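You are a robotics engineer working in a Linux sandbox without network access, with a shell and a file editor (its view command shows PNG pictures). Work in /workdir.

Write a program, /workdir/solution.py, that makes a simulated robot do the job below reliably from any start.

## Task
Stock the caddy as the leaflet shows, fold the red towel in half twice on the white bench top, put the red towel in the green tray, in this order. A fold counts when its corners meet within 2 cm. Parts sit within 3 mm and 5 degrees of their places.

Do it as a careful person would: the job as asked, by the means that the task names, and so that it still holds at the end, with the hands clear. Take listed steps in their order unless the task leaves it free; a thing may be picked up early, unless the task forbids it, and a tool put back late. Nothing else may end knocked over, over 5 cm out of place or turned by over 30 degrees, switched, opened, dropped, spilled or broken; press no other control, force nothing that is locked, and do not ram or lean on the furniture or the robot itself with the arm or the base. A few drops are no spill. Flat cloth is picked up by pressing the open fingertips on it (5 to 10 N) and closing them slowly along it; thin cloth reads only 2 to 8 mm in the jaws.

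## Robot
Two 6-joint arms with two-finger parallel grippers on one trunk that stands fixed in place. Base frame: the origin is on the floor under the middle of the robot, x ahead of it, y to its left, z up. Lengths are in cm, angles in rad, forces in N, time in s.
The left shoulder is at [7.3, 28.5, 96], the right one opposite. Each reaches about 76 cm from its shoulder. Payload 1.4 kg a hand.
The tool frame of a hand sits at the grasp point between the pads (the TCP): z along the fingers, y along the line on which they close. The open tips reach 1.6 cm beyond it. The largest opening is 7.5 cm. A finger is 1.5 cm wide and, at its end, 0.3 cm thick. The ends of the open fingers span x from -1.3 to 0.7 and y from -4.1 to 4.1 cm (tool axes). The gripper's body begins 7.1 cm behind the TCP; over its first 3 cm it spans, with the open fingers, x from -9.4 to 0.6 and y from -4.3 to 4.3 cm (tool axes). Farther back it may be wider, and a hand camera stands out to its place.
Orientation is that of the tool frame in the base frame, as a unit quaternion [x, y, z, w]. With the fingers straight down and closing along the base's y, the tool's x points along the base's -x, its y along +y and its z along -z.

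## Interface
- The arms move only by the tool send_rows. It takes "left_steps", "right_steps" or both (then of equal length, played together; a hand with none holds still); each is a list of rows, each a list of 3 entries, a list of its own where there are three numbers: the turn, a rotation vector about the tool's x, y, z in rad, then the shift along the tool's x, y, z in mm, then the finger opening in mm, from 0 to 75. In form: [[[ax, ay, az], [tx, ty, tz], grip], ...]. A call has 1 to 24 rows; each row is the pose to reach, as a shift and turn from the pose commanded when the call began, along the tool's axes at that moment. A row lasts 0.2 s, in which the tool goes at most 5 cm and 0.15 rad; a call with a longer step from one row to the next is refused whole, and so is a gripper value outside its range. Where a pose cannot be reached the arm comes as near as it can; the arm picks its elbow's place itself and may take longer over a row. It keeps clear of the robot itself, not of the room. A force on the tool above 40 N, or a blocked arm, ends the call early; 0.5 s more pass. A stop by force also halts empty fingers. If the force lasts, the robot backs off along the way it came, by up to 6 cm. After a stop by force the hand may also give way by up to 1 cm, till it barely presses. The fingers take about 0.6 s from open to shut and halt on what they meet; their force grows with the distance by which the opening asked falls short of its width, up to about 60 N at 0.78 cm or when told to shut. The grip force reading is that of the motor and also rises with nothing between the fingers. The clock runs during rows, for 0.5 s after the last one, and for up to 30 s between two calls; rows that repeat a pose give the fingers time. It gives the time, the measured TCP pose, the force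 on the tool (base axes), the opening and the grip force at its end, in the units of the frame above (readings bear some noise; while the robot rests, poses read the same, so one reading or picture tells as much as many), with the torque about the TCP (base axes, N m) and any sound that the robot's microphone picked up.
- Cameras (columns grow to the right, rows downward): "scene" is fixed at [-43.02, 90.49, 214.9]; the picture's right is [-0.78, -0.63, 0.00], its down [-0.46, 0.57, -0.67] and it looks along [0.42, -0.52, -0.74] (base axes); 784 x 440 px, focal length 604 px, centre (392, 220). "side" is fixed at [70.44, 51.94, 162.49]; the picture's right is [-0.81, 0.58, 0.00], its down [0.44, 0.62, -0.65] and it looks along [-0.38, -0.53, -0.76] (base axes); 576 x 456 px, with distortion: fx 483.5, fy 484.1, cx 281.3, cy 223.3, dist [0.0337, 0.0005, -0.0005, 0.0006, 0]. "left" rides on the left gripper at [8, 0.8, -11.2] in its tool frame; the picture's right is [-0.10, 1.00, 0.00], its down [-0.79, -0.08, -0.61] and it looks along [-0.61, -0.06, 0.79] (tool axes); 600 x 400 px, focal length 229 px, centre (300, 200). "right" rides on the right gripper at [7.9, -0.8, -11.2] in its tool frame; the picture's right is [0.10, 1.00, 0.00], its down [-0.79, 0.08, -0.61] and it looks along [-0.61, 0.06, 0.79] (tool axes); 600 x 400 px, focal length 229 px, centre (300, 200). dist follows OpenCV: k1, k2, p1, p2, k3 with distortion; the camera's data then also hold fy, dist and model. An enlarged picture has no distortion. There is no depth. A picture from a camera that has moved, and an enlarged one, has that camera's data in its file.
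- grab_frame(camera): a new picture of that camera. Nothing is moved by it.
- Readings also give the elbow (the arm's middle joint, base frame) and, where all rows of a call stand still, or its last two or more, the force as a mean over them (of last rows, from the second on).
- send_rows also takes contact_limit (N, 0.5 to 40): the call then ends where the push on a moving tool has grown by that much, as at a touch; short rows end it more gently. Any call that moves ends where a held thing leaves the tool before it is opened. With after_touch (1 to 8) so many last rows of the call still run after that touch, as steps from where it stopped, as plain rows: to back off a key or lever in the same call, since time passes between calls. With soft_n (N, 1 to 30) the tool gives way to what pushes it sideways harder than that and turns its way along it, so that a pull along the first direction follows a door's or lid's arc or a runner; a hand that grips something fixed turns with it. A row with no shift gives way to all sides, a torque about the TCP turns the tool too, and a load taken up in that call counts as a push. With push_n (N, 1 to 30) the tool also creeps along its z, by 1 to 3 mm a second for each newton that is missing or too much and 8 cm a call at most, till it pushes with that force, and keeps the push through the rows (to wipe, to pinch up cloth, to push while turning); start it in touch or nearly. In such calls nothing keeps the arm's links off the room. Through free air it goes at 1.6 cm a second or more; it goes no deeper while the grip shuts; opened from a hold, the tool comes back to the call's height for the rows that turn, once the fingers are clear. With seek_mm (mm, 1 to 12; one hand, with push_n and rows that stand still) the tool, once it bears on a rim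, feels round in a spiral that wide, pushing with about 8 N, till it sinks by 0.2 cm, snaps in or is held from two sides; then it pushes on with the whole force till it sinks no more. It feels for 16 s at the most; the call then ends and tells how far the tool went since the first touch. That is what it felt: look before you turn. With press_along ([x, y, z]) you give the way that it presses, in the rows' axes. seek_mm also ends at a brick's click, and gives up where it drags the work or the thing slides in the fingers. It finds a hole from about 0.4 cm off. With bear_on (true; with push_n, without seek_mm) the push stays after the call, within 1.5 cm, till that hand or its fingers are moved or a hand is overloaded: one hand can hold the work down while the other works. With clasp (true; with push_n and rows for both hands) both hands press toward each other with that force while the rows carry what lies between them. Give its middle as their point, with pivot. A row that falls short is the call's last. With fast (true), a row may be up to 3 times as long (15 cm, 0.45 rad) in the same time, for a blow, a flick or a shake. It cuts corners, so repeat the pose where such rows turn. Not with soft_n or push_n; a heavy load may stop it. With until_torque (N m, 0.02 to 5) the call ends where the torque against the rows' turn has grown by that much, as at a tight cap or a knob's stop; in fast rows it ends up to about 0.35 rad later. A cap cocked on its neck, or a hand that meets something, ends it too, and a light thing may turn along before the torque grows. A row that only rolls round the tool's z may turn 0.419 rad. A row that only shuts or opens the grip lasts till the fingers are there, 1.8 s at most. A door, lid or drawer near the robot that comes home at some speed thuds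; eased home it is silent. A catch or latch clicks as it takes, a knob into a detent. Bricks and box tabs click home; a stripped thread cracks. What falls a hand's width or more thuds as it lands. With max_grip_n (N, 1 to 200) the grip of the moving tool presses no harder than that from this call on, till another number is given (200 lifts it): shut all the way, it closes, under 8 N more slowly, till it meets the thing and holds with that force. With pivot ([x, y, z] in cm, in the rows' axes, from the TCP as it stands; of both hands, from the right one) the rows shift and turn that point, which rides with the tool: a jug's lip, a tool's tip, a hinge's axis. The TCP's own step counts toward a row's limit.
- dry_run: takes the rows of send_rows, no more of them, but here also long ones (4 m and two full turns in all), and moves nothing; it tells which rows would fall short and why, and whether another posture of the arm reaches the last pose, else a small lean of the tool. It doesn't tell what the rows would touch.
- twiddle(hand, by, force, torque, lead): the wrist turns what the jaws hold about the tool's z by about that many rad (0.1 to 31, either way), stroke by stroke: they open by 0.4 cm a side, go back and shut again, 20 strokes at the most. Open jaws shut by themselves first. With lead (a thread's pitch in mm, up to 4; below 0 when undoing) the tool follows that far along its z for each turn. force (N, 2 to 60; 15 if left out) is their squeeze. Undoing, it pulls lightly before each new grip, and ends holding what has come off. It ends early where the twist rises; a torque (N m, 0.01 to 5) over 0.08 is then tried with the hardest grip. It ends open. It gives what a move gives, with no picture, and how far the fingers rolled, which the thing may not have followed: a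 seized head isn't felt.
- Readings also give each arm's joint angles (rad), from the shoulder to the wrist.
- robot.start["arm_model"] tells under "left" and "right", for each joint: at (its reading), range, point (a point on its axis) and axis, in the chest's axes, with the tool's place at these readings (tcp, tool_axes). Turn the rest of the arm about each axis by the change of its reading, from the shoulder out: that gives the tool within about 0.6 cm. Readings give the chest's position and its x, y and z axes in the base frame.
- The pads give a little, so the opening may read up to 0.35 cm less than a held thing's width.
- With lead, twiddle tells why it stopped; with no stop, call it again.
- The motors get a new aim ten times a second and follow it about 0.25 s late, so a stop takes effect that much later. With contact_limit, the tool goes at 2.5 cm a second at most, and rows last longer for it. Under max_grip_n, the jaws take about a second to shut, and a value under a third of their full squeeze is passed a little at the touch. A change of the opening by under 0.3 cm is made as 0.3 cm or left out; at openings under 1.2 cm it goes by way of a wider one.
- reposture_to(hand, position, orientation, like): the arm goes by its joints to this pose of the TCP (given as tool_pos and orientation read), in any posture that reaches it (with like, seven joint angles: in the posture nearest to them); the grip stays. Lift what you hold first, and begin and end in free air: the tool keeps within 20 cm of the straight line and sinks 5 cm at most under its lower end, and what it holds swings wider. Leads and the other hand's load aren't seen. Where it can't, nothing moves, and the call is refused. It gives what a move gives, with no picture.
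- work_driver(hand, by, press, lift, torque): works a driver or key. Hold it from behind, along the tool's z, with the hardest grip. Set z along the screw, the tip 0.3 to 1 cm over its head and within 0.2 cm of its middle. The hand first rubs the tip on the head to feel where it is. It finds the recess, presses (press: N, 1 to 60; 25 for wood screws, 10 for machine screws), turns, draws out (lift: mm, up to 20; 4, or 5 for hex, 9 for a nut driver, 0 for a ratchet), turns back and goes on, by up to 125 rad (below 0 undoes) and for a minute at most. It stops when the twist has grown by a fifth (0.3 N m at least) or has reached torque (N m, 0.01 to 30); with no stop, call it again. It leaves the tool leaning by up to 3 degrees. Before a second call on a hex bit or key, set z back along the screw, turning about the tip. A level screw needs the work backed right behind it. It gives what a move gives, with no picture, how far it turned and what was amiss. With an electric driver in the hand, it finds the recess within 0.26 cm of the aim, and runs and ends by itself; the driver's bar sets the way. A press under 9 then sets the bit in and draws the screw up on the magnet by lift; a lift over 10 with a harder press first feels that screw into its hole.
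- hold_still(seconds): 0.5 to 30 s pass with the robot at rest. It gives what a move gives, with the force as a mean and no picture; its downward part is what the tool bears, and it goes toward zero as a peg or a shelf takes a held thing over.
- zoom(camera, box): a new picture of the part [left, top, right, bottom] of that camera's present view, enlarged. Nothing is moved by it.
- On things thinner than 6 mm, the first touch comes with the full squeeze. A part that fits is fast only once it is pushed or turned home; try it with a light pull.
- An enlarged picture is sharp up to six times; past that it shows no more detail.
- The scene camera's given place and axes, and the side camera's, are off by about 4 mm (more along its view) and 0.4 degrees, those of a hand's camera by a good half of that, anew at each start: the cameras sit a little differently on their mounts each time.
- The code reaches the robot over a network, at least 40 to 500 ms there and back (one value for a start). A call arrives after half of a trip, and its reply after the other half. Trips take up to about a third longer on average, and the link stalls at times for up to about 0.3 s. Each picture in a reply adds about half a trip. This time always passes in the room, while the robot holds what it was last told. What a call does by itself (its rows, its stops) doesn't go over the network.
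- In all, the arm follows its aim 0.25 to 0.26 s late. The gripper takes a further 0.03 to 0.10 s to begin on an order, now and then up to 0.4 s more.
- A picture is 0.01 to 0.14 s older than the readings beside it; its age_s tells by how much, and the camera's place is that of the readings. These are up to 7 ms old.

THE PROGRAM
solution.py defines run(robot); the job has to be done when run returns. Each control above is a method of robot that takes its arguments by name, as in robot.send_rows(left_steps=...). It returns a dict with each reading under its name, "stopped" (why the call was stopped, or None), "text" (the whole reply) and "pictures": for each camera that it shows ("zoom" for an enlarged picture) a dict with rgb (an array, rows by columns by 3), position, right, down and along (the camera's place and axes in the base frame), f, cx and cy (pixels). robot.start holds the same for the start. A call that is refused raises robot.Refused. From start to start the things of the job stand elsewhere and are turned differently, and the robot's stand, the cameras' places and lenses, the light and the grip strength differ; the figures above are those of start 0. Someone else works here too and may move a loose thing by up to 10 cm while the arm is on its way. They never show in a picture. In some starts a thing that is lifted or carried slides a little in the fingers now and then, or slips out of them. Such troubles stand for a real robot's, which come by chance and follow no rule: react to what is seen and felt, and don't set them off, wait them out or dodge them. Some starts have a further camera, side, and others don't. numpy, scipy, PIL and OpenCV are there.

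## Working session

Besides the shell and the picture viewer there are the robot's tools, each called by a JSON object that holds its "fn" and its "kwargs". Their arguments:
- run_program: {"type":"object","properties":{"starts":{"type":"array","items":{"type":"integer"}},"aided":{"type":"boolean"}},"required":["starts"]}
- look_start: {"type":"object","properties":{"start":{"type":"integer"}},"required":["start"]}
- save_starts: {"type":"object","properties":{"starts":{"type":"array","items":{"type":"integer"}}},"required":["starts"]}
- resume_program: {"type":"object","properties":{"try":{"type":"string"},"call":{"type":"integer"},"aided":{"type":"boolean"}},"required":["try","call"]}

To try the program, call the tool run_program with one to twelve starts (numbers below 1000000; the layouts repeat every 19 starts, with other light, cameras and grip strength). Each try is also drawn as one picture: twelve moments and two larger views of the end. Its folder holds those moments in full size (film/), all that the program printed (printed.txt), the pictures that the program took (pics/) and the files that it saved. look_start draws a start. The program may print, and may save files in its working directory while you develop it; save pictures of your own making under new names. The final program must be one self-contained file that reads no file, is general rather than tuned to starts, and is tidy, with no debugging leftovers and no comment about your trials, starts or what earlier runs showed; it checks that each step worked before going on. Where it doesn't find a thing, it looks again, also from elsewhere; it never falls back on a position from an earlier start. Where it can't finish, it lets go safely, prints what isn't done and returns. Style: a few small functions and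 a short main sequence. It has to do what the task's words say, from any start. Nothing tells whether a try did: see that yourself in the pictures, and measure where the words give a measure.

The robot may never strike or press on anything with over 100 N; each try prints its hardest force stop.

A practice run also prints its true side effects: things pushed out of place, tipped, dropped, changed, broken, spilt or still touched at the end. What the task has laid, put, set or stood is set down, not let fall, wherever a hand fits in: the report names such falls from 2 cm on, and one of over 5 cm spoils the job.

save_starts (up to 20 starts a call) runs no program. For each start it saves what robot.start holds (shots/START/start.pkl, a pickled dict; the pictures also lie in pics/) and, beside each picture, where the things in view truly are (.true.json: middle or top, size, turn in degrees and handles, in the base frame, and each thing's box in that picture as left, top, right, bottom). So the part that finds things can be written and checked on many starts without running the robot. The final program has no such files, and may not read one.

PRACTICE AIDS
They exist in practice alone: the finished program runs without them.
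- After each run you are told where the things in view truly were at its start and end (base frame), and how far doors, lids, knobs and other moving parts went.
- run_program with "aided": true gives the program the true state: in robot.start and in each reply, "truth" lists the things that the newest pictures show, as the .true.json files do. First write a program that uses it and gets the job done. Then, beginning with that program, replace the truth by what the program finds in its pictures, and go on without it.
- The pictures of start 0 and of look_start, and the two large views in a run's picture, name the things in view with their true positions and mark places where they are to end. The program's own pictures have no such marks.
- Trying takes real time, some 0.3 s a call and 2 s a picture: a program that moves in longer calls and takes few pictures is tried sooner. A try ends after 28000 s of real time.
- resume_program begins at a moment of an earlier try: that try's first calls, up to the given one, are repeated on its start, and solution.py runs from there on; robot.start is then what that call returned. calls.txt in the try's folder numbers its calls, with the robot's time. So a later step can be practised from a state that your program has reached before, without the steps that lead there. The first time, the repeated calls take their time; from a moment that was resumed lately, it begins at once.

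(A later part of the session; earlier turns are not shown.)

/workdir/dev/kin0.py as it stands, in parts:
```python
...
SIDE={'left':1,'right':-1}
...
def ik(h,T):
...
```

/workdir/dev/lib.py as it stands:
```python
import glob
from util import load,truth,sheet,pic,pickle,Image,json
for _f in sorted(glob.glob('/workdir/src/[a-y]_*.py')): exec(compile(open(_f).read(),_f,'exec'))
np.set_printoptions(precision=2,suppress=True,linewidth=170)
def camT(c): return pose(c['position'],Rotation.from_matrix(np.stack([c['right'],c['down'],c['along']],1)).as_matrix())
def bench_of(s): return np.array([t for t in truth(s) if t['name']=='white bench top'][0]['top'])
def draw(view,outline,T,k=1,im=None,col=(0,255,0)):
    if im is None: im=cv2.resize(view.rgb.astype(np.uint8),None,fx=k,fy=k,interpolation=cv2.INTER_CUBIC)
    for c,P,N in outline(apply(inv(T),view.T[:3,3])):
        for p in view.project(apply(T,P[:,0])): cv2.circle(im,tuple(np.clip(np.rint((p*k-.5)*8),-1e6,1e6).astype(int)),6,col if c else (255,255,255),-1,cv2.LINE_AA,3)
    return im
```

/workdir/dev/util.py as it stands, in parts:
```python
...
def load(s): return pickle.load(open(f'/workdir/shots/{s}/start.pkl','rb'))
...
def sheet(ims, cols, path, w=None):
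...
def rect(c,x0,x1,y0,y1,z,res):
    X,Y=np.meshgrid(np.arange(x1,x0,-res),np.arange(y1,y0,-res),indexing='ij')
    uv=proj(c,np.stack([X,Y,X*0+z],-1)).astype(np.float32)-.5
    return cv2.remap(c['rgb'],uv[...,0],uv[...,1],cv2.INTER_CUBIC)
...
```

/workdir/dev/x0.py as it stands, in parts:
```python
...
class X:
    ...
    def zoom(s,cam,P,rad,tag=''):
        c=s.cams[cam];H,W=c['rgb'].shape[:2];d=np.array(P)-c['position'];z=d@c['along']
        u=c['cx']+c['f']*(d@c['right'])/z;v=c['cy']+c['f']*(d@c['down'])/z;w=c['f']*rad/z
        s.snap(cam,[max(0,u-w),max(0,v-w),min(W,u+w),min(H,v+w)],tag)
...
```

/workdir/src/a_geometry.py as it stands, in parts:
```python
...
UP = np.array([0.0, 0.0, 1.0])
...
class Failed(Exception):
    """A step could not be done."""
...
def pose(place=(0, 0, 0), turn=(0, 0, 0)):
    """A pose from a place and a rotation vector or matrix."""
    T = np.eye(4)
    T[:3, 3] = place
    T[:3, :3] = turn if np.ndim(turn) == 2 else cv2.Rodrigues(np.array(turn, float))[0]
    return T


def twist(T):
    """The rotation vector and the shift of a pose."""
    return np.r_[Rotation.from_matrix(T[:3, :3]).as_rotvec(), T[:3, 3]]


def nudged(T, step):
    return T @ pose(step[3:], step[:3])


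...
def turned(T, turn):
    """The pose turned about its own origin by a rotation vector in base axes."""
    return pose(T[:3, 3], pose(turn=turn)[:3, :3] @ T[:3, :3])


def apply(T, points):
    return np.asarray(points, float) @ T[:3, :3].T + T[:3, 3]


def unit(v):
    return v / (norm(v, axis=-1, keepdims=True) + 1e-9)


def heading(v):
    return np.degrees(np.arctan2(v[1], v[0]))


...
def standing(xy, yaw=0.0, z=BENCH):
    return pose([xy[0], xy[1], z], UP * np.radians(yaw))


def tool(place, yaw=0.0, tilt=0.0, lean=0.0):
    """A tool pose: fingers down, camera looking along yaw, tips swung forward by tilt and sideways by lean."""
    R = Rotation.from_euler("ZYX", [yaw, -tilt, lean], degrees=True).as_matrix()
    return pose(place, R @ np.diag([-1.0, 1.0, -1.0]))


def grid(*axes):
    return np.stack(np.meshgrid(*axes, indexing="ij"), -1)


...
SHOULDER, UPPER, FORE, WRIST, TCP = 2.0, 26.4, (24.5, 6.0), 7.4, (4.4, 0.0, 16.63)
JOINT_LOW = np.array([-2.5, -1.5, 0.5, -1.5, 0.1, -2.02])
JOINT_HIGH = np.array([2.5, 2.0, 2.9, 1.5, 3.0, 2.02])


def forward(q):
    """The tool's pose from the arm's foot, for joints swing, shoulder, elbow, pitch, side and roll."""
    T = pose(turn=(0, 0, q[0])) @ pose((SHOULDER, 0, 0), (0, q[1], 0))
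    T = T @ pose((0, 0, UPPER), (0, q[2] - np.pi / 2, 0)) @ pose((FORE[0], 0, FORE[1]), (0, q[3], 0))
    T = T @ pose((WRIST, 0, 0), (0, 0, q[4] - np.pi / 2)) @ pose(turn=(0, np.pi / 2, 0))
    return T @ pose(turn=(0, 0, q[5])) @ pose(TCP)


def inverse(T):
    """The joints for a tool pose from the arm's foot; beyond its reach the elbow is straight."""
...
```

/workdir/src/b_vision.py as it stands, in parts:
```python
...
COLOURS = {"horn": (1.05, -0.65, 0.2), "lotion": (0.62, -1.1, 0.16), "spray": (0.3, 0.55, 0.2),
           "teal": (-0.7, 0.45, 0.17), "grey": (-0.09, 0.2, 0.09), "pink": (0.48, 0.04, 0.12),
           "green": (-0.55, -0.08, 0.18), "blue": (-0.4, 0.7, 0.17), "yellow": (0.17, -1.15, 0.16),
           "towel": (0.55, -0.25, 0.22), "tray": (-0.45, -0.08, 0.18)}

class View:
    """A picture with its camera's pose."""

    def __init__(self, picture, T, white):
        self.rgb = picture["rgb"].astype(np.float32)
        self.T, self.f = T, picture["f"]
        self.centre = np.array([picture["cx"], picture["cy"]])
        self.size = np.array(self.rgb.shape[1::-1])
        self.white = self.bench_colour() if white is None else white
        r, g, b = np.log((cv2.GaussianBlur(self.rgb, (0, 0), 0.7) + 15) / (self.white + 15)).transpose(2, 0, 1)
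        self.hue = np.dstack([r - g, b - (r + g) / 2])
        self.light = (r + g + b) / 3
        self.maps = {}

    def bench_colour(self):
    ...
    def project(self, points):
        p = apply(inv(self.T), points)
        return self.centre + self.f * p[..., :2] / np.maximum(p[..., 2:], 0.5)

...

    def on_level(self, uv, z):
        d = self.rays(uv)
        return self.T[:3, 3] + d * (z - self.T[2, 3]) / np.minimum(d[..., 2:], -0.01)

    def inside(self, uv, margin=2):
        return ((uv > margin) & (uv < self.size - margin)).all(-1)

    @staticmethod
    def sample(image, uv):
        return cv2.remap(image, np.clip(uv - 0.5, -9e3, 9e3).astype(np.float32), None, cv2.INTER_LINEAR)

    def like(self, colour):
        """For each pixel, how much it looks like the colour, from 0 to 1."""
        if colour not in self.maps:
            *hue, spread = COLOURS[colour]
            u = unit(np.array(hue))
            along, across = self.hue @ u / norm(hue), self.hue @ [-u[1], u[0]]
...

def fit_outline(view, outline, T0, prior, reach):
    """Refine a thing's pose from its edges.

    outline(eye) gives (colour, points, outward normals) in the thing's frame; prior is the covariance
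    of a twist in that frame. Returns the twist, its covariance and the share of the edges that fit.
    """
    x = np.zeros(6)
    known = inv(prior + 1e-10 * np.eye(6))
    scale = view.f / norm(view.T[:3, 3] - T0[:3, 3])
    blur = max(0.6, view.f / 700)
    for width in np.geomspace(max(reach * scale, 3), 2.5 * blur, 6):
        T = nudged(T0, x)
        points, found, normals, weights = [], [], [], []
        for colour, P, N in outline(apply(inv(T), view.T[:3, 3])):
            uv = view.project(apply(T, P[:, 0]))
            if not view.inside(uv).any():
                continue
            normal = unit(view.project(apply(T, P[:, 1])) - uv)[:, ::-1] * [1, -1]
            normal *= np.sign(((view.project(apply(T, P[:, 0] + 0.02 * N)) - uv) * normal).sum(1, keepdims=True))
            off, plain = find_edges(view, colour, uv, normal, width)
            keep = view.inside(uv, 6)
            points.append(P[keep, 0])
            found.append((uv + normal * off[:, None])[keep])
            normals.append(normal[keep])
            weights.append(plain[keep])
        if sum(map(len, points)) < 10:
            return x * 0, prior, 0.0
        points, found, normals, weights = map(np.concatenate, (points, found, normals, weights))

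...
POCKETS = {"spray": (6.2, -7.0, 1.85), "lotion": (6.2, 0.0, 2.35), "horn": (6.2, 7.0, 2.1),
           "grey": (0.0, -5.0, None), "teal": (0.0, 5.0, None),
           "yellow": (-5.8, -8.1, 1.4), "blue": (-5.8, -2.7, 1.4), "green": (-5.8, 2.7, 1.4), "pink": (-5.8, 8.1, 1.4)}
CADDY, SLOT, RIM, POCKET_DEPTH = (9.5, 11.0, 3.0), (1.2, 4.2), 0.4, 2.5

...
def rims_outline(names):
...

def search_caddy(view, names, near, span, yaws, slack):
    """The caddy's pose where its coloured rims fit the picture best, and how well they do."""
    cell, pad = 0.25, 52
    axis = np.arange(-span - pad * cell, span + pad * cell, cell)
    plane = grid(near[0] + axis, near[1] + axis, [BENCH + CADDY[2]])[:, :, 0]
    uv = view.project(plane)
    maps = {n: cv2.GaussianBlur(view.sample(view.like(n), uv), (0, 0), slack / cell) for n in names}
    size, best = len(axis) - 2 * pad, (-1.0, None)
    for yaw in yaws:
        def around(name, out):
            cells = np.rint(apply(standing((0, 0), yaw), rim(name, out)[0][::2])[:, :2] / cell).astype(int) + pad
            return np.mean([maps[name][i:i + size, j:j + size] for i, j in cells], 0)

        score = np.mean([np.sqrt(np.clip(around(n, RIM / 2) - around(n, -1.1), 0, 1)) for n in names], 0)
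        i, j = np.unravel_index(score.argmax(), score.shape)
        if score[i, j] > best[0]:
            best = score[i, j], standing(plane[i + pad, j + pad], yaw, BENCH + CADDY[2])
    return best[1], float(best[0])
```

View /workdir/v/c.png

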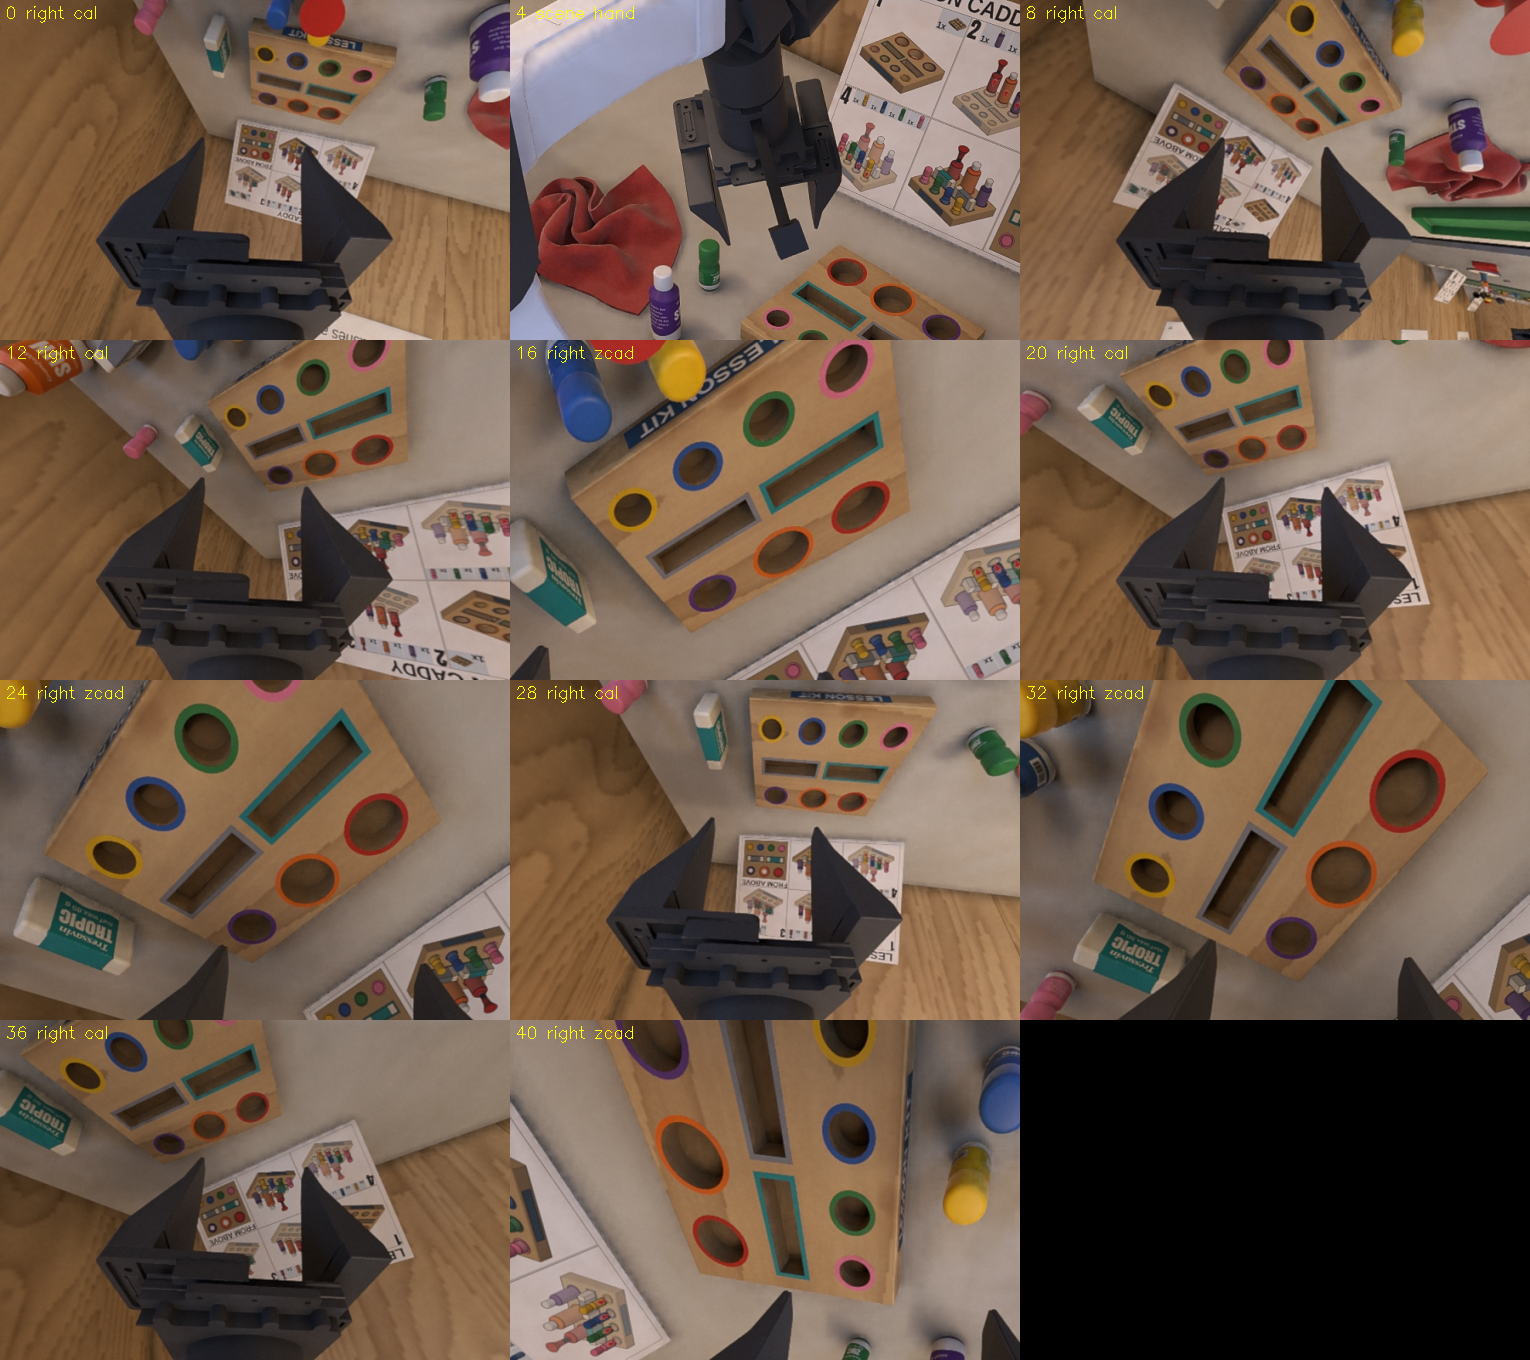

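```bash
cd /workdir; python3 - <<'E'
s=open('src/b_vision.py').read()
i=s.index('def search_caddy')
s=s[:i]+'''def caddy_template(filled, yaw, cell):
    """The caddy from above, in hue and lightness, with a strip of bench round it."""
    axis = np.arange(-12.5, 12.51, cell)
    p = grid(axis, axis) @ standing((0, 0), yaw)[:2, :2]
    image = np.zeros((len(axis), len(axis), 3), np.float32)
    image[(abs(p) < CADDY[:2]).all(-1)] = (*WOOD, -0.2)
    for name, (x, y, radius) in POCKETS.items():
        out = norm(p - (x, y), axis=-1) - radius if radius else (abs(p - (x, y)) - SLOT).max(-1)
        image[out < RIM] = (*COLOURS[name][:2], -0.5)
        if name not in filled:
            image[out < 0] = (*WOOD, -0.8)
    return image


def search_caddy(view, filled, near, span, yaws):
    """The caddy's pose where it fits the picture best, and how well it does."""
    cell = 0.25

    def detail(image):
        return cv2.GaussianBlur(image, (0, 0), 0.3 / cell) - 0.8 * cv2.GaussianBlur(image, (0, 0), 1.5 / cell)

    axis = np.arange(-span - 12.5, span + 12.51, cell)
    plane = grid(near[0] + axis, near[1] + axis, [BENCH + CADDY[2]])[:, :, 0]
    uv = view.project(plane)
    seen = detail(view.sample(np.dstack([view.hue, view.light]), uv)) * view.clear(uv)[..., None]
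    seen = (np.tanh(seen * 3) + 0.01 * np.sin(plane * 9)).astype(np.float32)
    best = -1.0, None
    for yaw in yaws:
        template = np.tanh(detail(caddy_template(filled, yaw, cell)) * 3)
        score = cv2.matchTemplate(seen, template, cv2.TM_CCOEFF_NORMED)
        i, j = np.add(np.unravel_index(score.argmax(), score.shape), len(template) // 2)
        if score.max() > best[0]:
            best = float(score.max()), standing(plane[i, j], yaw, BENCH + CADDY[2])
    return best[::-1]
'''
s=s.replace('''CADDY, SLOT, RIM, POCKET_DEPTH = (9.5, 11.0, 3.0), (1.2, 4.2), 0.4, 2.5''','''CADDY, SLOT, RIM, POCKET_DEPTH, WOOD = (9.5, 11.0, 3.0), (1.2, 4.2), 0.4, 2.5, (0.17, -0.35)''')
s=s.replace('''    @staticmethod
    def sample''','''    def clear(self, uv):
        return self.inside(uv)

    @staticmethod
    def sample''')
s=s.replace("(self.white + 15)).transpose(2, 0, 1)","(self.white + 15)).transpose(2, 0, 1).astype(np.float32)")
open('src/b_vision.py','w').write(s)
E
cd dev; cat > t1.py <<'E'
from lib import *
import time
for s in range(19):
    L=load(s);C=bench_of(s)[:2]+[-8.5,-37.5];o=[]
    for c in ('scene','side','right'):
        p=L['pictures'][c];v=View(p,camT(p),None);t=time.time()
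        T,sc=search_caddy(v,[],(52,-20),30,range(-24,25,6))
        o.append(f'{c} {sc:.2f} {T[:2,3]-C} {heading(T[:,0]):.0f}')
    print(s,*o,round(time.time()-t,2),sep=' | ')
E
python3 t1.py
```

```text
0 | scene 0.43 [-1.1  1.5] 0 | side 0.67 [-0.35  0.25] 0 | right 0.21 [ 1.4 42. ] -6 | 0.12
1 | scene 0.21 [-4.35 35.5 ] 0 | side 0.19 [-2.1 35.5] -18 | right 0.54 [ 2.4 -0.5] 0 | 0.13
2 | scene 0.72 [-1.1 -1. ] 0 | side 0.67 [-0.6  -0.25] 0 | right 0.18 [-16.35  35.5 ] -6 | 0.12
3 | scene 0.68 [-0.1 -1. ] 0 | side 0.77 [-0.1  -0.25] 0 | right 0.28 [-1.35  1.  ] 6 | 0.13
4 | scene 0.70 [0.4 0. ] 0 | side 0.72 [ 0.15 -1.75] 0 | right 0.56 [ 0.4  -0.25] 0 | 0.13
5 | scene 0.56 [-0.6   1.25] 0 | side 0.65 [-0.1  -1.25] 0 | right 0.53 [1.15 1.25] 0 | 0.15
6 | scene 0.68 [-1.1  -0.75] 0 | side 0.22 [-8.1 39.5] 6 | right 0.68 [-1.1  0.5] 0 | 0.14
7 | scene 0.75 [ 0.15 -0.75] 0 | side 0.68 [-0.35  0.25] 0 | right 0.59 [-1.1 -0.5] 0 | 0.13
8 | scene 0.68 [-0.1 -1. ] 0 | side 0.72 [-0.1  0. ] 0 | right 0.58 [ 1.4 -2. ] 0 | 0.13
9 | scene 0.63 [-0.6  -0.25] 0 | side 0.24 [-4.1 32.5] -6 | right 0.17 [ -0.1 -13.5] 0 | 0.13
10 | scene 0.32 [-0.1  0.5] 0 | side 0.67 [-0.1  0. ] 0 | right 0.50 [-1.6   0.75] 0 | 0.14
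11 | scene 0.43 [-0.6   1.25] 0 | side 0.67 [-0.1  0.5] 0 | right 0.54 [0.65 0.5 ] 0 | 0.13
12 | scene 0.69 [-0.85 -1.  ] 0 | side 0.66 [-0.35 -0.5 ] 0 | right 0.54 [0.4  1.75] 6 | 0.12
13 | scene 0.66 [-0.6  -0.25] 0 | side 0.62 [-0.6 -0.5] 0 | right 0.66 [0.65 0.  ] 0 | 0.12
14 | scene 0.71 [-0.6  -0.75] 0 | side 0.78 [-0.1   0.25] 0 | right 0.21 [-4.85 -1.25] 6 | 0.12
15 | scene 0.68 [-0.35 -0.25] 0 | side 0.66 [0.15 1.  ] 0 | right 0.45 [-3.35 -0.75] 0 | 0.12
16 | scene 0.68 [-0.6  0.5] 0 | side 0.75 [-0.1  -0.25] 0 | right 0.20 [-10.85  33.5 ] -24 | 0.13
17 | scene 0.66 [0.65 1.5 ] 0 | side 0.65 [0.65 0.  ] 0 | right 0.64 [ 0.4 -0.5] 0 | 0.12
18 | scene 0.44 [-0.85  0.75] 0 | side 0.48 [-0.35  0.25] 0 | right 0.54 [-0.85 -0.25] 0 | 0.12
```

```bash
cd /workdir; python3 - <<'E'
s=open('src/b_vision.py').read()
s=s.replace('''def fit_outline(view, outline, T0, prior, reach):
    """Refine a thing's pose from its edges.

    outline(eye) gives (colour, points, outward normals) in the thing's frame; prior is the covariance
    of a twist in that frame. Returns the twist, its covariance and the share of the edges that fit.
    """
    x = np.zeros(6)
''','''def fit_outline(view, outline, T0, prior, reach, guess=None):
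    """Refine a thing's pose T0 from its edges, which lie within reach of where the guess puts them.

    outline(eye) gives (colour, points, outward normals) in the thing's frame; prior is the covariance
    of a twist in that frame. Returns the twist, its covariance and the share of the edges that fit.
    """
    x = np.zeros(6) if guess is None else twist(inv(T0) @ guess)
''')
s=s.replace('''    def __init__(self, picture, T, white):
        self.rgb = picture["rgb"].astype(np.float32)
        self.T, self.f = T, picture["f"]
''','''    def __init__(self, camera, picture, T, white):
        self.camera, self.rgb = camera, picture["rgb"].astype(np.float32)
        self.read, self.T, self.f = camera_pose(picture), T, picture["f"]
''')
s=s.replace('''class View:''','''def camera_pose(picture):
    axes = np.stack([picture["right"], picture["down"], picture["along"]], 1)
    return pose(picture["position"], Rotation.from_matrix(axes).as_matrix())


class View:''')
open('src/b_vision.py','w').write(s)
E
cat > src/c_rig.py <<'E'


# ---------------------------------------------------------------- the robot

# What the pictures have to show: each arm's joint offsets, foot and camera mount; the fixed cameras' places;
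# the play that differs from one picture to the next; and the caddy's place and turn.
SPREAD = {"left": [0.015, 0.015, 0.015, 0.04, 0.03, 0.05] + [0.008] * 3 + [0.4] * 3 + [0.004] * 3 + [0.2] * 3,
          "scene": [0.007] * 3 + [0.4, 0.4, 0.8], "play": [0.003] * 3 + [0.07] * 3, "caddy": [5.0, 5.0, 10.0]}
SPREAD.update(right=SPREAD["left"], side=SPREAD["scene"])
ENDS = np.cumsum([len(v) for v in SPREAD.values()])
PART = {name: slice(end - len(SPREAD[name]), end) for name, end in zip(SPREAD, ENDS)}
FOOT = {hand: pose((6, 30 * side, 96)) for hand, side in SIDE.items()}


class Calibration:
    """A Kalman filter for the gap between the readings and the truth, fed with pictures of the caddy."""

    def __init__(self, mounts):
        self.mounts = mounts
        self.errors = np.zeros(ENDS[-1])
        self.doubt = np.diag(np.concatenate(list(SPREAD.values())) ** 2)

    def reset(self, part, value=0.0):
        self.errors[PART[part]] = value
        self.doubt[PART[part]] = self.doubt[:, PART[part]] = 0
        self.doubt[PART[part], PART[part]] = np.diag(np.square(SPREAD[part]))

    def true_tool(self, hand, read, errors=None):
        e = (self.errors if errors is None else errors)[PART[hand]]
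        q = inverse(inv(FOOT[hand]) @ read)
        return nudged(FOOT[hand], e[6:12]) @ forward(q + e[:6]) @ inv(FOOT[hand] @ forward(q)) @ read

    def read_tool(self, hand, true):
        read = true
        for _ in range(3):
            read = read @ inv(self.true_tool(hand, read)) @ true
        return read

    def camera(self, name, read, errors=None):
        e = self.errors if errors is None else errors
        if name in SIDE:
            read = self.true_tool(name, read @ inv(self.mounts[name]), e) @ self.mounts[name]
        return nudged(read, e[PART[name]][-6:] + e[PART["play"]])

    def caddy(self, errors=None):
        x, y, yaw = (self.errors if errors is None else errors)[PART["caddy"]]
        return standing((x, y), yaw, BENCH + CADDY[2])

    def learn(self, view, names, guess=None):
        """Fit these pockets' rims in the view and learn from it. Returns the share of the edges that fit."""
        def seen(errors):
            return inv(self.camera(view.camera, view.read, errors)) @ self.caddy(errors)

        self.reset("play")
        view.T, before = self.camera(view.camera, view.read), seen(self.errors)
        H = np.stack([twist(inv(before) @ seen(self.errors + d)) / 1e-4 for d in 1e-4 * np.eye(ENDS[-1])], 1)
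        prior = H @ self.doubt @ H.T
        x, left, share = fit_outline(view, rims_outline(names), self.caddy(), prior, 0.45, guess)
        if share > 0.3:
            gain = self.doubt @ H.T @ inv(prior)
            self.errors += gain @ x
            self.doubt -= gain @ (prior - left) @ gain.T
            view.T = self.caddy() @ inv(nudged(before, x))
            self.reset("play")
        return share
E
cd dev; cat > t2.py <<'E'
from lib import *
import time
for s in (0,7,18):
    L=pickle.load(open(f'/workdir/runs/003_start{s}/log.pkl','rb'));S=load(s);C=bench_of(s)[:2]+[-8.5,-37.5]
    rd=lambda r,h:pose(r[h+'_tool_pos'],Rotation.from_quat(r[h+'_orientation']).as_matrix())
    cal=Calibration({h:inv(rd(S,h))@camera_pose(S['pictures'][h]) for h in SIDE});first=True;ims=[]
    white=View('right',L[0]['pic'],camera_pose(L[0]['pic']),None).white
    for e in [e for e in L if e['tag']=='zcad']+[e for e in L if e['tag']=='cal'][::6]:
        t=time.time();p=e['pic'];v=View('right',p,cal.camera('right',camera_pose(p)),white)
        T,sc=search_caddy(v,[],C,8,range(-9,10,3))
        if first: cal.reset('caddy',[*T[:2,3],heading(T[:,0])]);first=False
        T0=v.T;sh=cal.learn(v,list(POCKETS),T)
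        d=twist(inv(T0)@v.T);d2=twist(inv(cal.camera('right',v.read))@v.T)
        print(s,e['tag'],round(p['f']),f'{sc:.2f} {sh:.2f}','innov',np.degrees(d[:3]),d[3:],'play',np.degrees(d2[:3]),d2[3:],'caddy',cal.errors[PART['caddy']]-[*C,0],round(time.time()-t,2))
        if s==7: ims.append(draw(v,rims_outline(POCKETS),cal.caddy(),1))
    e=cal.errors[PART['right']];print(np.degrees(e[:6]),np.degrees(e[6:9]),e[9:12],np.degrees(e[12:15]),e[15:])
    if s==7: sheet(ims[:6],3,'/workdir/v/a.png')
E
python3 t2.py
```

```text
0 zcad 475 0.69 1.00 innov [-1.23 -0.54 -4.85] [-1.42  0.    0.18] play [-0.25 -0.03  0.04] [ 0.06 -0.24 -0.02] caddy [ 1.31 -0.54 -1.35] 0.16
0 zcad 730 0.70 1.00 innov [ 0.38  0.76 -0.91] [-0.26 -0.03 -0.13] play [-0.01  0.01 -0.01] [ 0.01 -0.01  0.01] caddy [ 1.08 -0.28 -0.35] 0.14
0 zcad 417 0.75 0.98 innov [0.19 0.27 0.08] [-0.05  0.01  0.24] play [0.05 0.11 0.01] [ 0.01 -0.02  0.03] caddy [ 1.22 -0.24 -0.34] 0.12
0 zcad 518 0.79 1.00 innov [0.1  0.08 0.09] [0.02 0.03 0.08] play [0.03 0.05 0.06] [ 0.   -0.    0.03] caddy [ 1.23 -0.21 -0.32] 0.12
0 zcad 408 0.77 0.98 innov [-0.04 -0.07  0.04] [ 0.   -0.15 -0.1 ] play [ 0.01  0.02 -0.03] [ 0.01 -0.02 -0.01] caddy [ 1.23 -0.3  -0.45] 0.12
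0 zcad 452 0.82 1.00 innov [-0.06 -0.13  0.07] [-0.06  0.03  0.04] play [-0.04 -0.1   0.03] [-0.04  0.01  0.01] caddy [ 1.24 -0.32 -0.49] 0.13
0 cal 229 0.74 0.70 innov [0.   0.06 0.02] [ 0.   -0.02 -0.03] play [0.   0.03 0.02] [ 0.01 -0.   -0.01] caddy [ 1.23 -0.32 -0.46] 0.13
0 cal 229 0.82 0.95 innov [ 0.   -0.01  0.15] [0.01 0.02 0.  ] play [-0.   -0.02  0.12] [0.01 0.01 0.  ] caddy [ 1.23 -0.32 -0.45] 0.12
0 cal 229 0.79 0.87 innov [0.16 0.21 0.03] [ 0.04 -0.04 -0.04] play [0.08 0.11 0.04] [ 0.03 -0.02 -0.02] caddy [ 1.22 -0.3  -0.38] 0.12
0 cal 229 0.81 0.96 innov [-0.05 -0.07  0.03] [-0.02  0.02  0.01] play [-0.05 -0.07  0.03] [-0.02  0.01  0.  ] caddy [ 1.22 -0.3  -0.37] 0.11
0 cal 229 0.79 0.97 innov [-0.01  0.03  0.05] [ 0.02  0.01 -0.  ] play [-0.01  0.04  0.04] [0.02 0.   0.  ] caddy [ 1.21 -0.3  -0.39] 0.11
0 cal 229 0.79 0.98 innov [ 0.05 -0.12 -0.06] [ 0.01 -0.02 -0.05] play [ 0.02 -0.04 -0.07] [-0.01 -0.   -0.02] caddy [ 1.2  -0.34 -0.45] 0.12
[-0.24  0.11 -0.4  -2.92  0.29 -3.28] [ 0.1  -0.4  -0.07] [-0.02  0.01 -0.15] [0.11 0.07 0.  ] [ 0.06 -0.02  0.14]
7 zcad 512 0.84 1.00 innov [-1.21 -0.06 -0.96] [-0.18  0.12  0.14] play [-0.02  0.01  0.01] [-0.01 -0.02 -0.  ] caddy [ 0.22 -0.3  -1.47] 0.12
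7 zcad 619 0.80 0.98 innov [ 0.43  1.58 -0.79] [-0.29 -0.04 -0.23] play [0.02 0.07 0.04] [ 0.01  0.   -0.02] caddy [0.13 0.02 0.21] 0.12
7 zcad 442 0.84 0.98 innov [ 0.07  0.04 -0.11] [-0.02 -0.    0.  ] play [ 0.01 -0.03  0.  ] [-0. -0.  0.] caddy [0.13 0.07 0.35] 0.12
7 zcad 433 0.82 0.98 innov [-0.06  0.08 -0.07] [ 0.12 -0.04  0.13] play [-0.01  0.05 -0.03] [ 0.01 -0.01  0.03] caddy [0.23 0.09 0.36] 0.11
7 zcad 452 0.84 1.00 innov [-0.06  0.07 -0.26] [0.   0.12 0.17] play [-0.04  0.05 -0.08] [0.01 0.02 0.02] caddy [0.31 0.05 0.48] 0.12
7 zcad 458 0.86 1.00 innov [ 0.01  0.11 -0.04] [0.03 0.01 0.01] play [ 0.    0.07 -0.02] [ 0.02  0.   -0.  ] caddy [0.32 0.07 0.51] 0.11
7 cal 229 0.75 0.64 innov [-0.11  0.17  0.11] [ 0.07  0.05 -0.  ] play [-0.08  0.12  0.08] [ 0.03  0.02 -0.  ] caddy [0.33 0.1  0.5 ] 0.11
7 cal 229 0.82 0.81 innov [-0.06  0.08  0.13] [ 0.06  0.01 -0.01] play [-0.05  0.09  0.06] [ 0.03  0.01 -0.01] caddy [0.32 0.09 0.46] 0.12
7 cal 229 0.84 0.83 innov [-0.07 -0.15 -0.04] [-0.05  0.02 -0.01] play [-0.05 -0.1  -0.05] [-0.03  0.02 -0.01] caddy [0.32 0.07 0.42] 0.11
7 cal 229 0.88 0.85 innov [ 0.02 -0.22 -0.06] [-0.05 -0.01 -0.04] play [ 0.02 -0.15 -0.07] [-0.04  0.   -0.02] caddy [0.29 0.05 0.38] 0.12
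7 cal 229 0.68 0.48 innov [-0.19  0.06  0.16] [0.03 0.04 0.04] play [-0.06  0.03  0.04] [0.01 0.01 0.  ] caddy [ 0.31 -0.01  0.3 ] 0.11
7 cal 229 0.80 0.93 innov [ 0.06 -0.06 -0.02] [-0.02 -0.02 -0.02] play [ 0.04 -0.06 -0.  ] [-0.01 -0.01 -0.01] caddy [ 0.29 -0.    0.32] 0.12
[ 0.13  0.24 -0.09 -0.63  0.04 -2.13] [ 0.03 -0.48  0.04] [-0.01  0.   -0.09] [-0.04  0.03 -0.01] [0.04 0.17 0.  ]
18 zcad 522 0.81 0.95 innov [-1.58  0.29 -0.08] [-0.03  0.29 -0.43] play [-0.01  0.01  0.  ] [-0.01 -0.02  0.  ] caddy [ 0.74 -0.44 -2.08] 0.12
18 zcad 531 0.67 0.90 innov [ 0.31  0.59 -1.05] [-0.23 -0.2  -0.23] play [ 0.06 -0.04  0.  ] [-0.01 -0.02 -0.02] caddy [ 0.78 -0.31 -0.76] 0.13
18 zcad 447 0.82 0.97 innov [-0.25  0.39 -0.5 ] [-0.46  0.03  0.04] play [-0.07 -0.08 -0.03] [-0.03  0.02  0.02] caddy [ 0.65 -0.51 -0.16] 0.12
18 zcad 445 0.80 0.99 innov [-0.03 -0.23 -0.02] [-0.02  0.04 -0.02] play [-0.03 -0.15 -0.05] [-0.05  0.02  0.01] caddy [ 0.58 -0.45 -0.2 ] 0.12
18 zcad 531 0.86 0.96 innov [ 0.21 -0.15 -0.01] [ 0.03 -0.06 -0.08] play [ 0.11 -0.01 -0.04] [-0.   -0.02 -0.04] caddy [ 0.58 -0.48 -0.37] 0.13
18 zcad 441 0.80 0.99 innov [ 0.11 -0.18  0.06] [ 0.01 -0.02 -0.06] play [ 0.06 -0.13  0.06] [-0.02 -0.02 -0.03] caddy [ 0.52 -0.43 -0.37] 0.14
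18 cal 229 0.81 0.75 innov [ 0.14 -0.08 -0.06] [-0.04 -0.08 -0.1 ] play [ 0.09 -0.04 -0.04] [-0.02 -0.03 -0.03] caddy [ 0.5  -0.45 -0.42] 0.13
18 cal 229 0.84 0.80 innov [-0.05 -0.08 -0.01] [-0.03  0.03  0.01] play [-0.04 -0.04 -0.02] [-0.01  0.01 -0.01] caddy [ 0.51 -0.47 -0.45] 0.12
18 cal 229 0.85 0.82 innov [ 0.   -0.1  -0.02] [-0.03  0.01 -0.01] play [ 0.   -0.08 -0.02] [-0.02  0.   -0.01] caddy [ 0.51 -0.47 -0.45] 0.12
18 cal 229 0.77 0.65 innov [0.06 0.02 0.07] [ 0.03 -0.   -0.01] play [0.04 0.02 0.03] [ 0.01 -0.01 -0.01] caddy [ 0.52 -0.47 -0.47] 0.12
18 cal 229 0.84 0.81 innov [-0.01 -0.16 -0.11] [-0.07  0.01 -0.03] play [-0.01 -0.16 -0.07] [-0.05  0.01 -0.01] caddy [ 0.52 -0.47 -0.43] 0.12
18 cal 229 0.83 0.81 innov [ 0.01 -0.1  -0.02] [-0.03  0.01 -0.02] play [ 0.01 -0.08 -0.03] [-0.02  0.   -0.02] caddy [ 0.52 -0.47 -0.44] 0.13
[-0.08 -0.29  0.36 -1.4  -0.71 -1.78] [ 0.13 -0.16 -0.02] [-0.    0.    0.21] [ 0.04 -0.07 -0.03] [-0.08  0.19 -0.58]
```

```bash
cd /workdir; python3 - <<'E'
s=open('src/a_geometry.py').read()
s=s.replace('''JOINT_LOW = np.array([-2.5, -1.5, 0.5, -1.5, 0.1, -2.02])
JOINT_HIGH = np.array([2.5, 2.0, 2.9, 1.5, 3.0, 2.02])
''','''JOINT_LOW = np.array([-2.5, -1.45, 0.5, -1.48, 0.15, -1.97])
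JOINT_HIGH = np.array([2.5, 2.0, 2.8, 1.48, 3.0, 1.97])
FOOT = {hand: pose((6, 30 * side, 96)) for hand, side in SIDE.items()}
''')
s+='''

def joints(hand, T):
    return inverse(inv(FOOT[hand]) @ T)


def reachable(hand, T):
    q = joints(hand, T)
    return bool((q > JOINT_LOW).all() and (q < JOINT_HIGH).all())


def within_reach(hand, T):
    """The pose with the fingers swung away from the arm's foot just far enough to reach it."""
    axis = np.cross(unit((T[:3, 3] - FOOT[hand][:3, 3]) * [1, 1, 0]), UP)
    for angle in np.radians(np.arange(0, 70, 1.5)):
        if reachable(hand, turned(T, angle * axis)):
            return turned(T, angle * axis)
    raise Failed(f"{T[:3, 3].round()} is out of the {hand} hand's reach")


def finger_points(opening, side):
    z = np.arange(1.6, -6.0, -0.65)
    front = np.interp(-z, [-1.6, 3.1, 4.9], [-0.7, -4.6, -9.2])
    thick = np.interp(-z, [-1.6, 4.7], [0.35, 2.4])
    return np.array([(x, side * (opening / 2 + t), at) for at, f, full in zip(z, front, thick)
                     for x in np.linspace(f, 0.6, int(2.6 - f / 1.2)) for t in (0, full)])


def hand_points(hand, opening):
    """Points over the fingers, the palm and the camera, in the tool's frame."""
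    palm = grid(np.linspace(-9.4, 0.6, 9), np.linspace(-4.3, 4.3, 9), [-6.2, -9.5]).reshape(-1, 3)
    camera = grid([6.3, 8, 9.7], np.array([-1.4, 0, 1.4]) + 0.8 * SIDE[hand], [-9.5, -11.2, -12.9]).reshape(-1, 3)
    stalk = grid(np.arange(1, 7), [0], [-11.5]).reshape(-1, 3)
    return np.concatenate([finger_points(opening, -1), finger_points(opening, 1), palm, camera, stalk])
'''
open('src/a_geometry.py','w').write(s)
s=open('src/c_rig.py').read()
s=s.replace('''FOOT = {hand: pose((6, 30 * side, 96)) for hand, side in SIDE.items()}
''','')
s=s.replace("q = inverse(inv(FOOT[hand]) @ read)","q = joints(hand, read)")
s+='''

class Rig(Calibration):
    """The robot, moved and read in true poses."""

    def __init__(self, robot):
        self.robot, self.now, self.lenses = robot, robot.start, robot.start["pictures"]
        super().__init__({hand: inv(self.read(hand)) @ camera_pose(self.lenses[hand]) for hand in SIDE})
        self.asked = {hand: self.read(hand) for hand in SIDE}
        self.opening = {hand: 7.5 for hand in SIDE}
        self.whites = {}

    def read(self, hand):
        return pose(self.now[hand + "_tool_pos"], Rotation.from_quat(self.now[hand + "_orientation"]).as_matrix())

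    def at(self, hand):
        return self.true_tool(hand, self.read(hand))

    def width(self, hand):
        return self.now[hand + "_width"]

    def send(self, paths, openings=None, **options):
        """Play each hand's poses, given as they would be read. Returns why it stopped, if it did."""
        for first in range(0, len(next(iter(paths.values()))), 24):
            rows = {}
            for hand, path in paths.items():
                grips = [self.opening[hand]] * len(path) if openings is None else openings
                steps = [twist(inv(self.asked[hand]) @ T) for T in path[first:first + 24]]
                rows[hand + "_steps"] = [[s[:3].tolist(), (10 * s[3:]).tolist(), 10 * float(grip)]
                                         for s, grip in zip(steps, grips[first:])]
                self.opening[hand] = grips[first + len(steps) - 1]
            self.now = self.robot.send_rows(**rows, **options)
            for hand, path in paths.items():
                steered = self.now["stopped"] or "push_n" in options
                self.asked[hand] = self.read(hand) if steered else path[first:first + 24][-1]
            if self.now["stopped"]:
                return self.now["stopped"]
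        return None

    def move(self, goals, speed=18.0, by_joints=False, **options):
        """Take each hand through its true poses, together, in straight lines or joint by joint."""
        paths = {hand: [self.asked[hand]] for hand in goals}
        for targets in zip(*goals.values()):
            legs = {hand: leg(hand, paths[hand][-1], self.read_tool(hand, T), by_joints)
                    for hand, T in zip(goals, targets)}
            steps = np.array([twist(inv(at(t)) @ at(t + 0.1)) for at in legs.values() for t in np.arange(10) / 10])
            count = int(10 * max(norm(steps[:, :3], axis=1).max() / 0.13, norm(steps[:, 3:], axis=1).max() * 5 / speed))
            for hand, at in legs.items():
                paths[hand] += [at(t) for t in np.linspace(0, 1, count + 2)[1:]]
        return self.send({hand: path[1:] for hand, path in paths.items()}, **options)

    def grip(self, hands, openings, **options):
        return self.send({hand: [self.asked[hand]] * len(openings) for hand in hands}, openings, **options)

    def look(self, camera, points=None):
        """A picture from a camera: enlarged round the points, if any are given."""
        lens = self.lenses[camera]
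        size = np.array(lens["rgb"].shape[1::-1])
        if points is None and camera in SIDE:
            return self.view(camera, self.robot.grab_frame(camera=camera)["pictures"][camera])
        box = [0, 0, *(size - 1)]
        if points is not None:
            read = self.read(camera) @ self.mounts[camera] if camera in SIDE else camera_pose(lens)
            p = apply(inv(self.camera(camera, read)), points).reshape(-1, 3)
            uv = np.clip([lens["cx"], lens["cy"]] + lens["f"] * p[:, :2] / np.maximum(p[:, 2:], 0.5), 0, size)
            half = size / 2 * np.clip((np.ptp(uv, axis=0) / size).max() * 1.1, 0.2, 0.99)
            middle = np.clip((uv.min(0) + uv.max(0)) / 2, half + 0.5, size - half - 0.5)
            box = [*(middle - half), *(middle + half)]
        return self.view(camera, self.robot.zoom(camera=camera, box=[float(v) for v in box])["pictures"]["zoom"])

    def view(self, camera, picture):
        view = View(camera, picture, self.camera(camera, camera_pose(picture)), self.whites.get(camera))
        self.whites[camera] = view.white
        if camera in SIDE:
            view.hide_hand(inv(self.mounts[camera]), self.width(camera))
        return view


def leg(hand, start, end, by_joints):
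    """The way from one pose to another, as a function of its share done."""
    if not by_joints:
        step = twist(inv(start) @ end)
        return lambda t: nudged(start, t * step)
    a, b = joints(hand, start), joints(hand, end)
    return lambda t: FOOT[hand] @ forward(a + t * (b - a))
'''
open('src/c_rig.py','w').write(s)
s=open('src/b_vision.py').read()
s=s.replace('''        self.maps = {}
''','''        self.maps, self.free = {}, np.ones(self.light.shape, np.uint8)
''')
s=s.replace('''    def clear(self, uv):
        return self.inside(uv)
''','''    def hide(self, points):
        """Mark the part of the picture that a convex thing covers."""
        cv2.fillConvexPoly(self.free, cv2.convexHull(np.clip(self.project(points), -2e4, 2e4).astype(np.int32)), 0)

    def hide_hand(self, from_camera, opening):
        palm = grid([-9.4, 1.2], [-4.6, 4.6], [-6.0, -13.0]).reshape(-1, 3)
        for part in (finger_points(opening, -1), finger_points(opening, 1), palm):
            self.hide(apply(self.T @ from_camera, part))

    def clear(self, uv):
        u, v = np.moveaxis(np.clip(uv, 0, self.size - 1).astype(int), -1, 0)
        return self.inside(uv) & (self.free[v, u] > 0)
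''')
s=s.replace("keep = view.inside(uv, 6)","keep = view.inside(uv, 6) & view.clear(uv + 3 * normal) & view.clear(uv - 3 * normal)")
open('src/b_vision.py','w').write(s)
E
cd dev; cat > t3.py <<'E'
from lib import *
from kin0 import ik
class R: pass
r=R();r.start=load(7);rig=Rig(r)
for h in SIDE:
    T=rig.read(h);q=joints(h,T);print(h,q,r.start[h+'_joint angles'],twist(inv(FOOT[h]@forward(q))@T))
T=tool((40,-40,85),50,30,10);q=joints('right',T);print(q,ik('right',T),twist(inv(FOOT['right']@forward(q))@T))
ims=[]
for h in SIDE:
    v=rig.view(h,r.start['pictures'][h]);im=v.rgb.astype(np.uint8).copy()
    cv2.drawContours(im,cv2.findContours(1-v.free,cv2.RETR_LIST,1)[0],-1,(0,255,0),1);ims.append(im)
sheet(ims,2,'/workdir/v/a.png')
print(len(hand_points('right',4)))
E
python3 t3.py
```

```text
left [-0.78  0.31  1.53  1.3   1.57 -0.77] [0.777, 0.309, 0.0, 1.529, 1.299, 1.566, 0.773] [-0.  0. -0. -0. -0.  0.]
right [0.2  0.13 1.75 1.26 1.58 0.2 ] [0.206, 0.133, 0.0, 1.751, 1.26, 1.566, 0.206] [ 0.  0. -0.  0.  0. -0.]
[-0.43  0.48  1.77  0.94  2.12 -1.36] [-0.43  0.48  1.77  0.94  1.02 -1.36] [-0.  0. -0. -0. -0.  0.]
471
```

View /workdir/v/a.png

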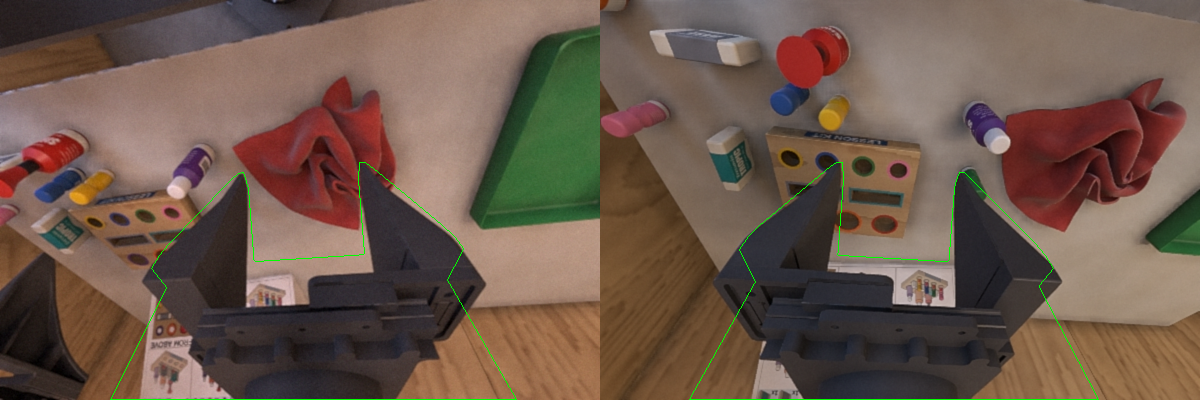

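```bash
cd /workdir; ls runs/004_start13 runs/004_start13/pics | head -40; cat runs/004_start13/calls.txt | head -30; cat runs/004_start13/pics/$(ls runs/004_start13/pics | grep json | tail -1); cat dev/e2.py; df -h /workdir | tail -1
```

```text
runs/004_start13:
calls.txt
film
film.png
log.pkl
pics
printed.txt
solution.py

runs/004_start13/pics:
000_left.json
000_left.png
000_right.json
000_right.png
000_scene.json
000_scene.png
000_side.json
000_side.png
002_zoom.json
002_zoom.png
003_zoom.json
003_zoom.png
005_zoom.json
005_zoom.png
009_left.json
009_left.png
010_right.json
010_right.png
017_zoom.json
017_zoom.png
019_left.json
019_left.png
020_right.json
020_right.png
021_zoom.json
021_zoom.png
024_zoom.json
024_zoom.png
026_zoom.json
026_zoom.png
1 2.0 s send_rows
2 2.2 s zoom
3 2.5 s zoom
4 4.3 s send_rows
5 4.4 s zoom
6 6.8 s send_rows
7 7.9 s send_rows
8 8.1 s grab_frame
9 8.3 s grab_frame
10 10.7 s send_rows
11 13.7 s send_rows
12 16.0 s send_rows
13 25.4 s send_rows
14 25.6 s zoom
15 27.6 s send_rows
16 27.8 s grab_frame
17 28.0 s grab_frame
18 28.3 s zoom
19 30.7 s send_rows
20 30.8 s zoom
21 32.6 s send_rows
22 32.8 s zoom
23 33.0 s zoom
24 33.3 s grab_frame
25 33.5 s grab_frame
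{"position": [26.61, -11.99, 111.29], "right": [-0.4148, 0.9083, -0.0536], "down": [0.2553, 0.1728, 0.9513], "along": [0.8734, 0.381, -0.3036], "f": 229.0, "cx": 300.0, "cy": 200.0, "age_s": 0.028}def run(robot):
    x=X(robot)
    try: main(x)
    finally: x.save()
def main(x):
    tw=x.towel();C=np.array(tw['own_corners']);mid=np.array(tw['centre'])
    x.go(left=tool([mid[0]-8,25,97]),right=tool([mid[0]-8,-22,97]))
    x.zoom('scene',mid,18);x.zoom('side',mid,18)
    x.go(left=tool([mid[0]-3,mid[1]+3,93],-30,5));x.snap('left',[100,0,500,266])
    G={}
    for h,k,yaw in(('left',0,-20),('right',3,20)):
        d=(mid-C[k])[:2];d/=np.linalg.norm(d);G[h]=(C[k][:2]+d*2.0,yaw)
    at=lambda z,tilt=10:{h:tool([*G[h][0],z],G[h][1],tilt) for h in G}
    x.go(**at(84),grip={'left':40,'right':40});x.go(**at(77.5));x.say('hover')
    x.snap('left');x.snap('right')
    for h in G:
        x.close([h],[40]*8,push_n=6);x.say('pushed');print(x.r['text'].split('chest')[0][-200:])
        x.close([h],list(np.linspace(36,0,10))+[0]*2,push_n=6);x.say('closed')
    x.zoom('scene',mid,20)
    x.go(**at(82),step=2);x.say('up');x.snap('left');x.snap('right');x.zoom('scene',mid,20)
    B=x.bench();xx=B[0]-18
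    hold=lambda xx,z,w=28,tilt=20:{h:tool([xx,B[1]-1+SIDE[h]*w/2,z],-20*SIDE[h],tilt) for h in G}
    x.go(**hold(xx,95,24),step=2.5);x.say('up');x.zoom('scene',[xx,B[1],85],25)
    x.go(**hold(xx,107,26,35),step=2.5);x.say('up');x.zoom('scene',[xx,B[1],90],25);x.zoom('side',[xx,B[1],90],25);x.snap('left');x.snap('right')
/dev/vda        252G  1.8G   80G   3% /
```

```bash
cd /workdir/dev; python3 - <<'E'
from lib import *
# top-down rectified views of the region behind caddy for leaflet footprint
from util import rect
ims=[]
for s,c in [(2,'scene'),(3,'side'),(4,'scene'),(6,'scene'),(8,'scene'),(9,'scene'),(13,'scene'),(14,'side'),(16,'scene'),(17,'scene'),(18,'scene'),(12,'scene'),(0,'side'),(5,'side'),(7,'side'),(10,'side'),(11,'side'),(15,'side')]:
    B=bench_of(s);p=load(s)['pictures'][c]
    p={k:(np.array(v) if isinstance(v,list) else v) for k,v in p.items()}
    im=rect(p,B[0]-38,B[0]+38,B[1]-72,B[1]+30,74,.25).copy()
    for x in range(-30,38,10): cv2.line(im,(0,int((38-x)*4)),(8,int((38-x)*4)),(255,255,0),1)
    cv2.line(im,(0,38*4),(408,38*4),(0,255,255),1);cv2.line(im,(120,0),(120,304),(0,255,255),1)
    cv2.putText(im,f'{s} {B[0]:.0f} {B[1]:.0f}',(10,15),0,.5,(255,255,0),1);ims.append(im)
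sheet(ims,4,'/workdir/v/a.png')
E
```

```text
(no output)
```

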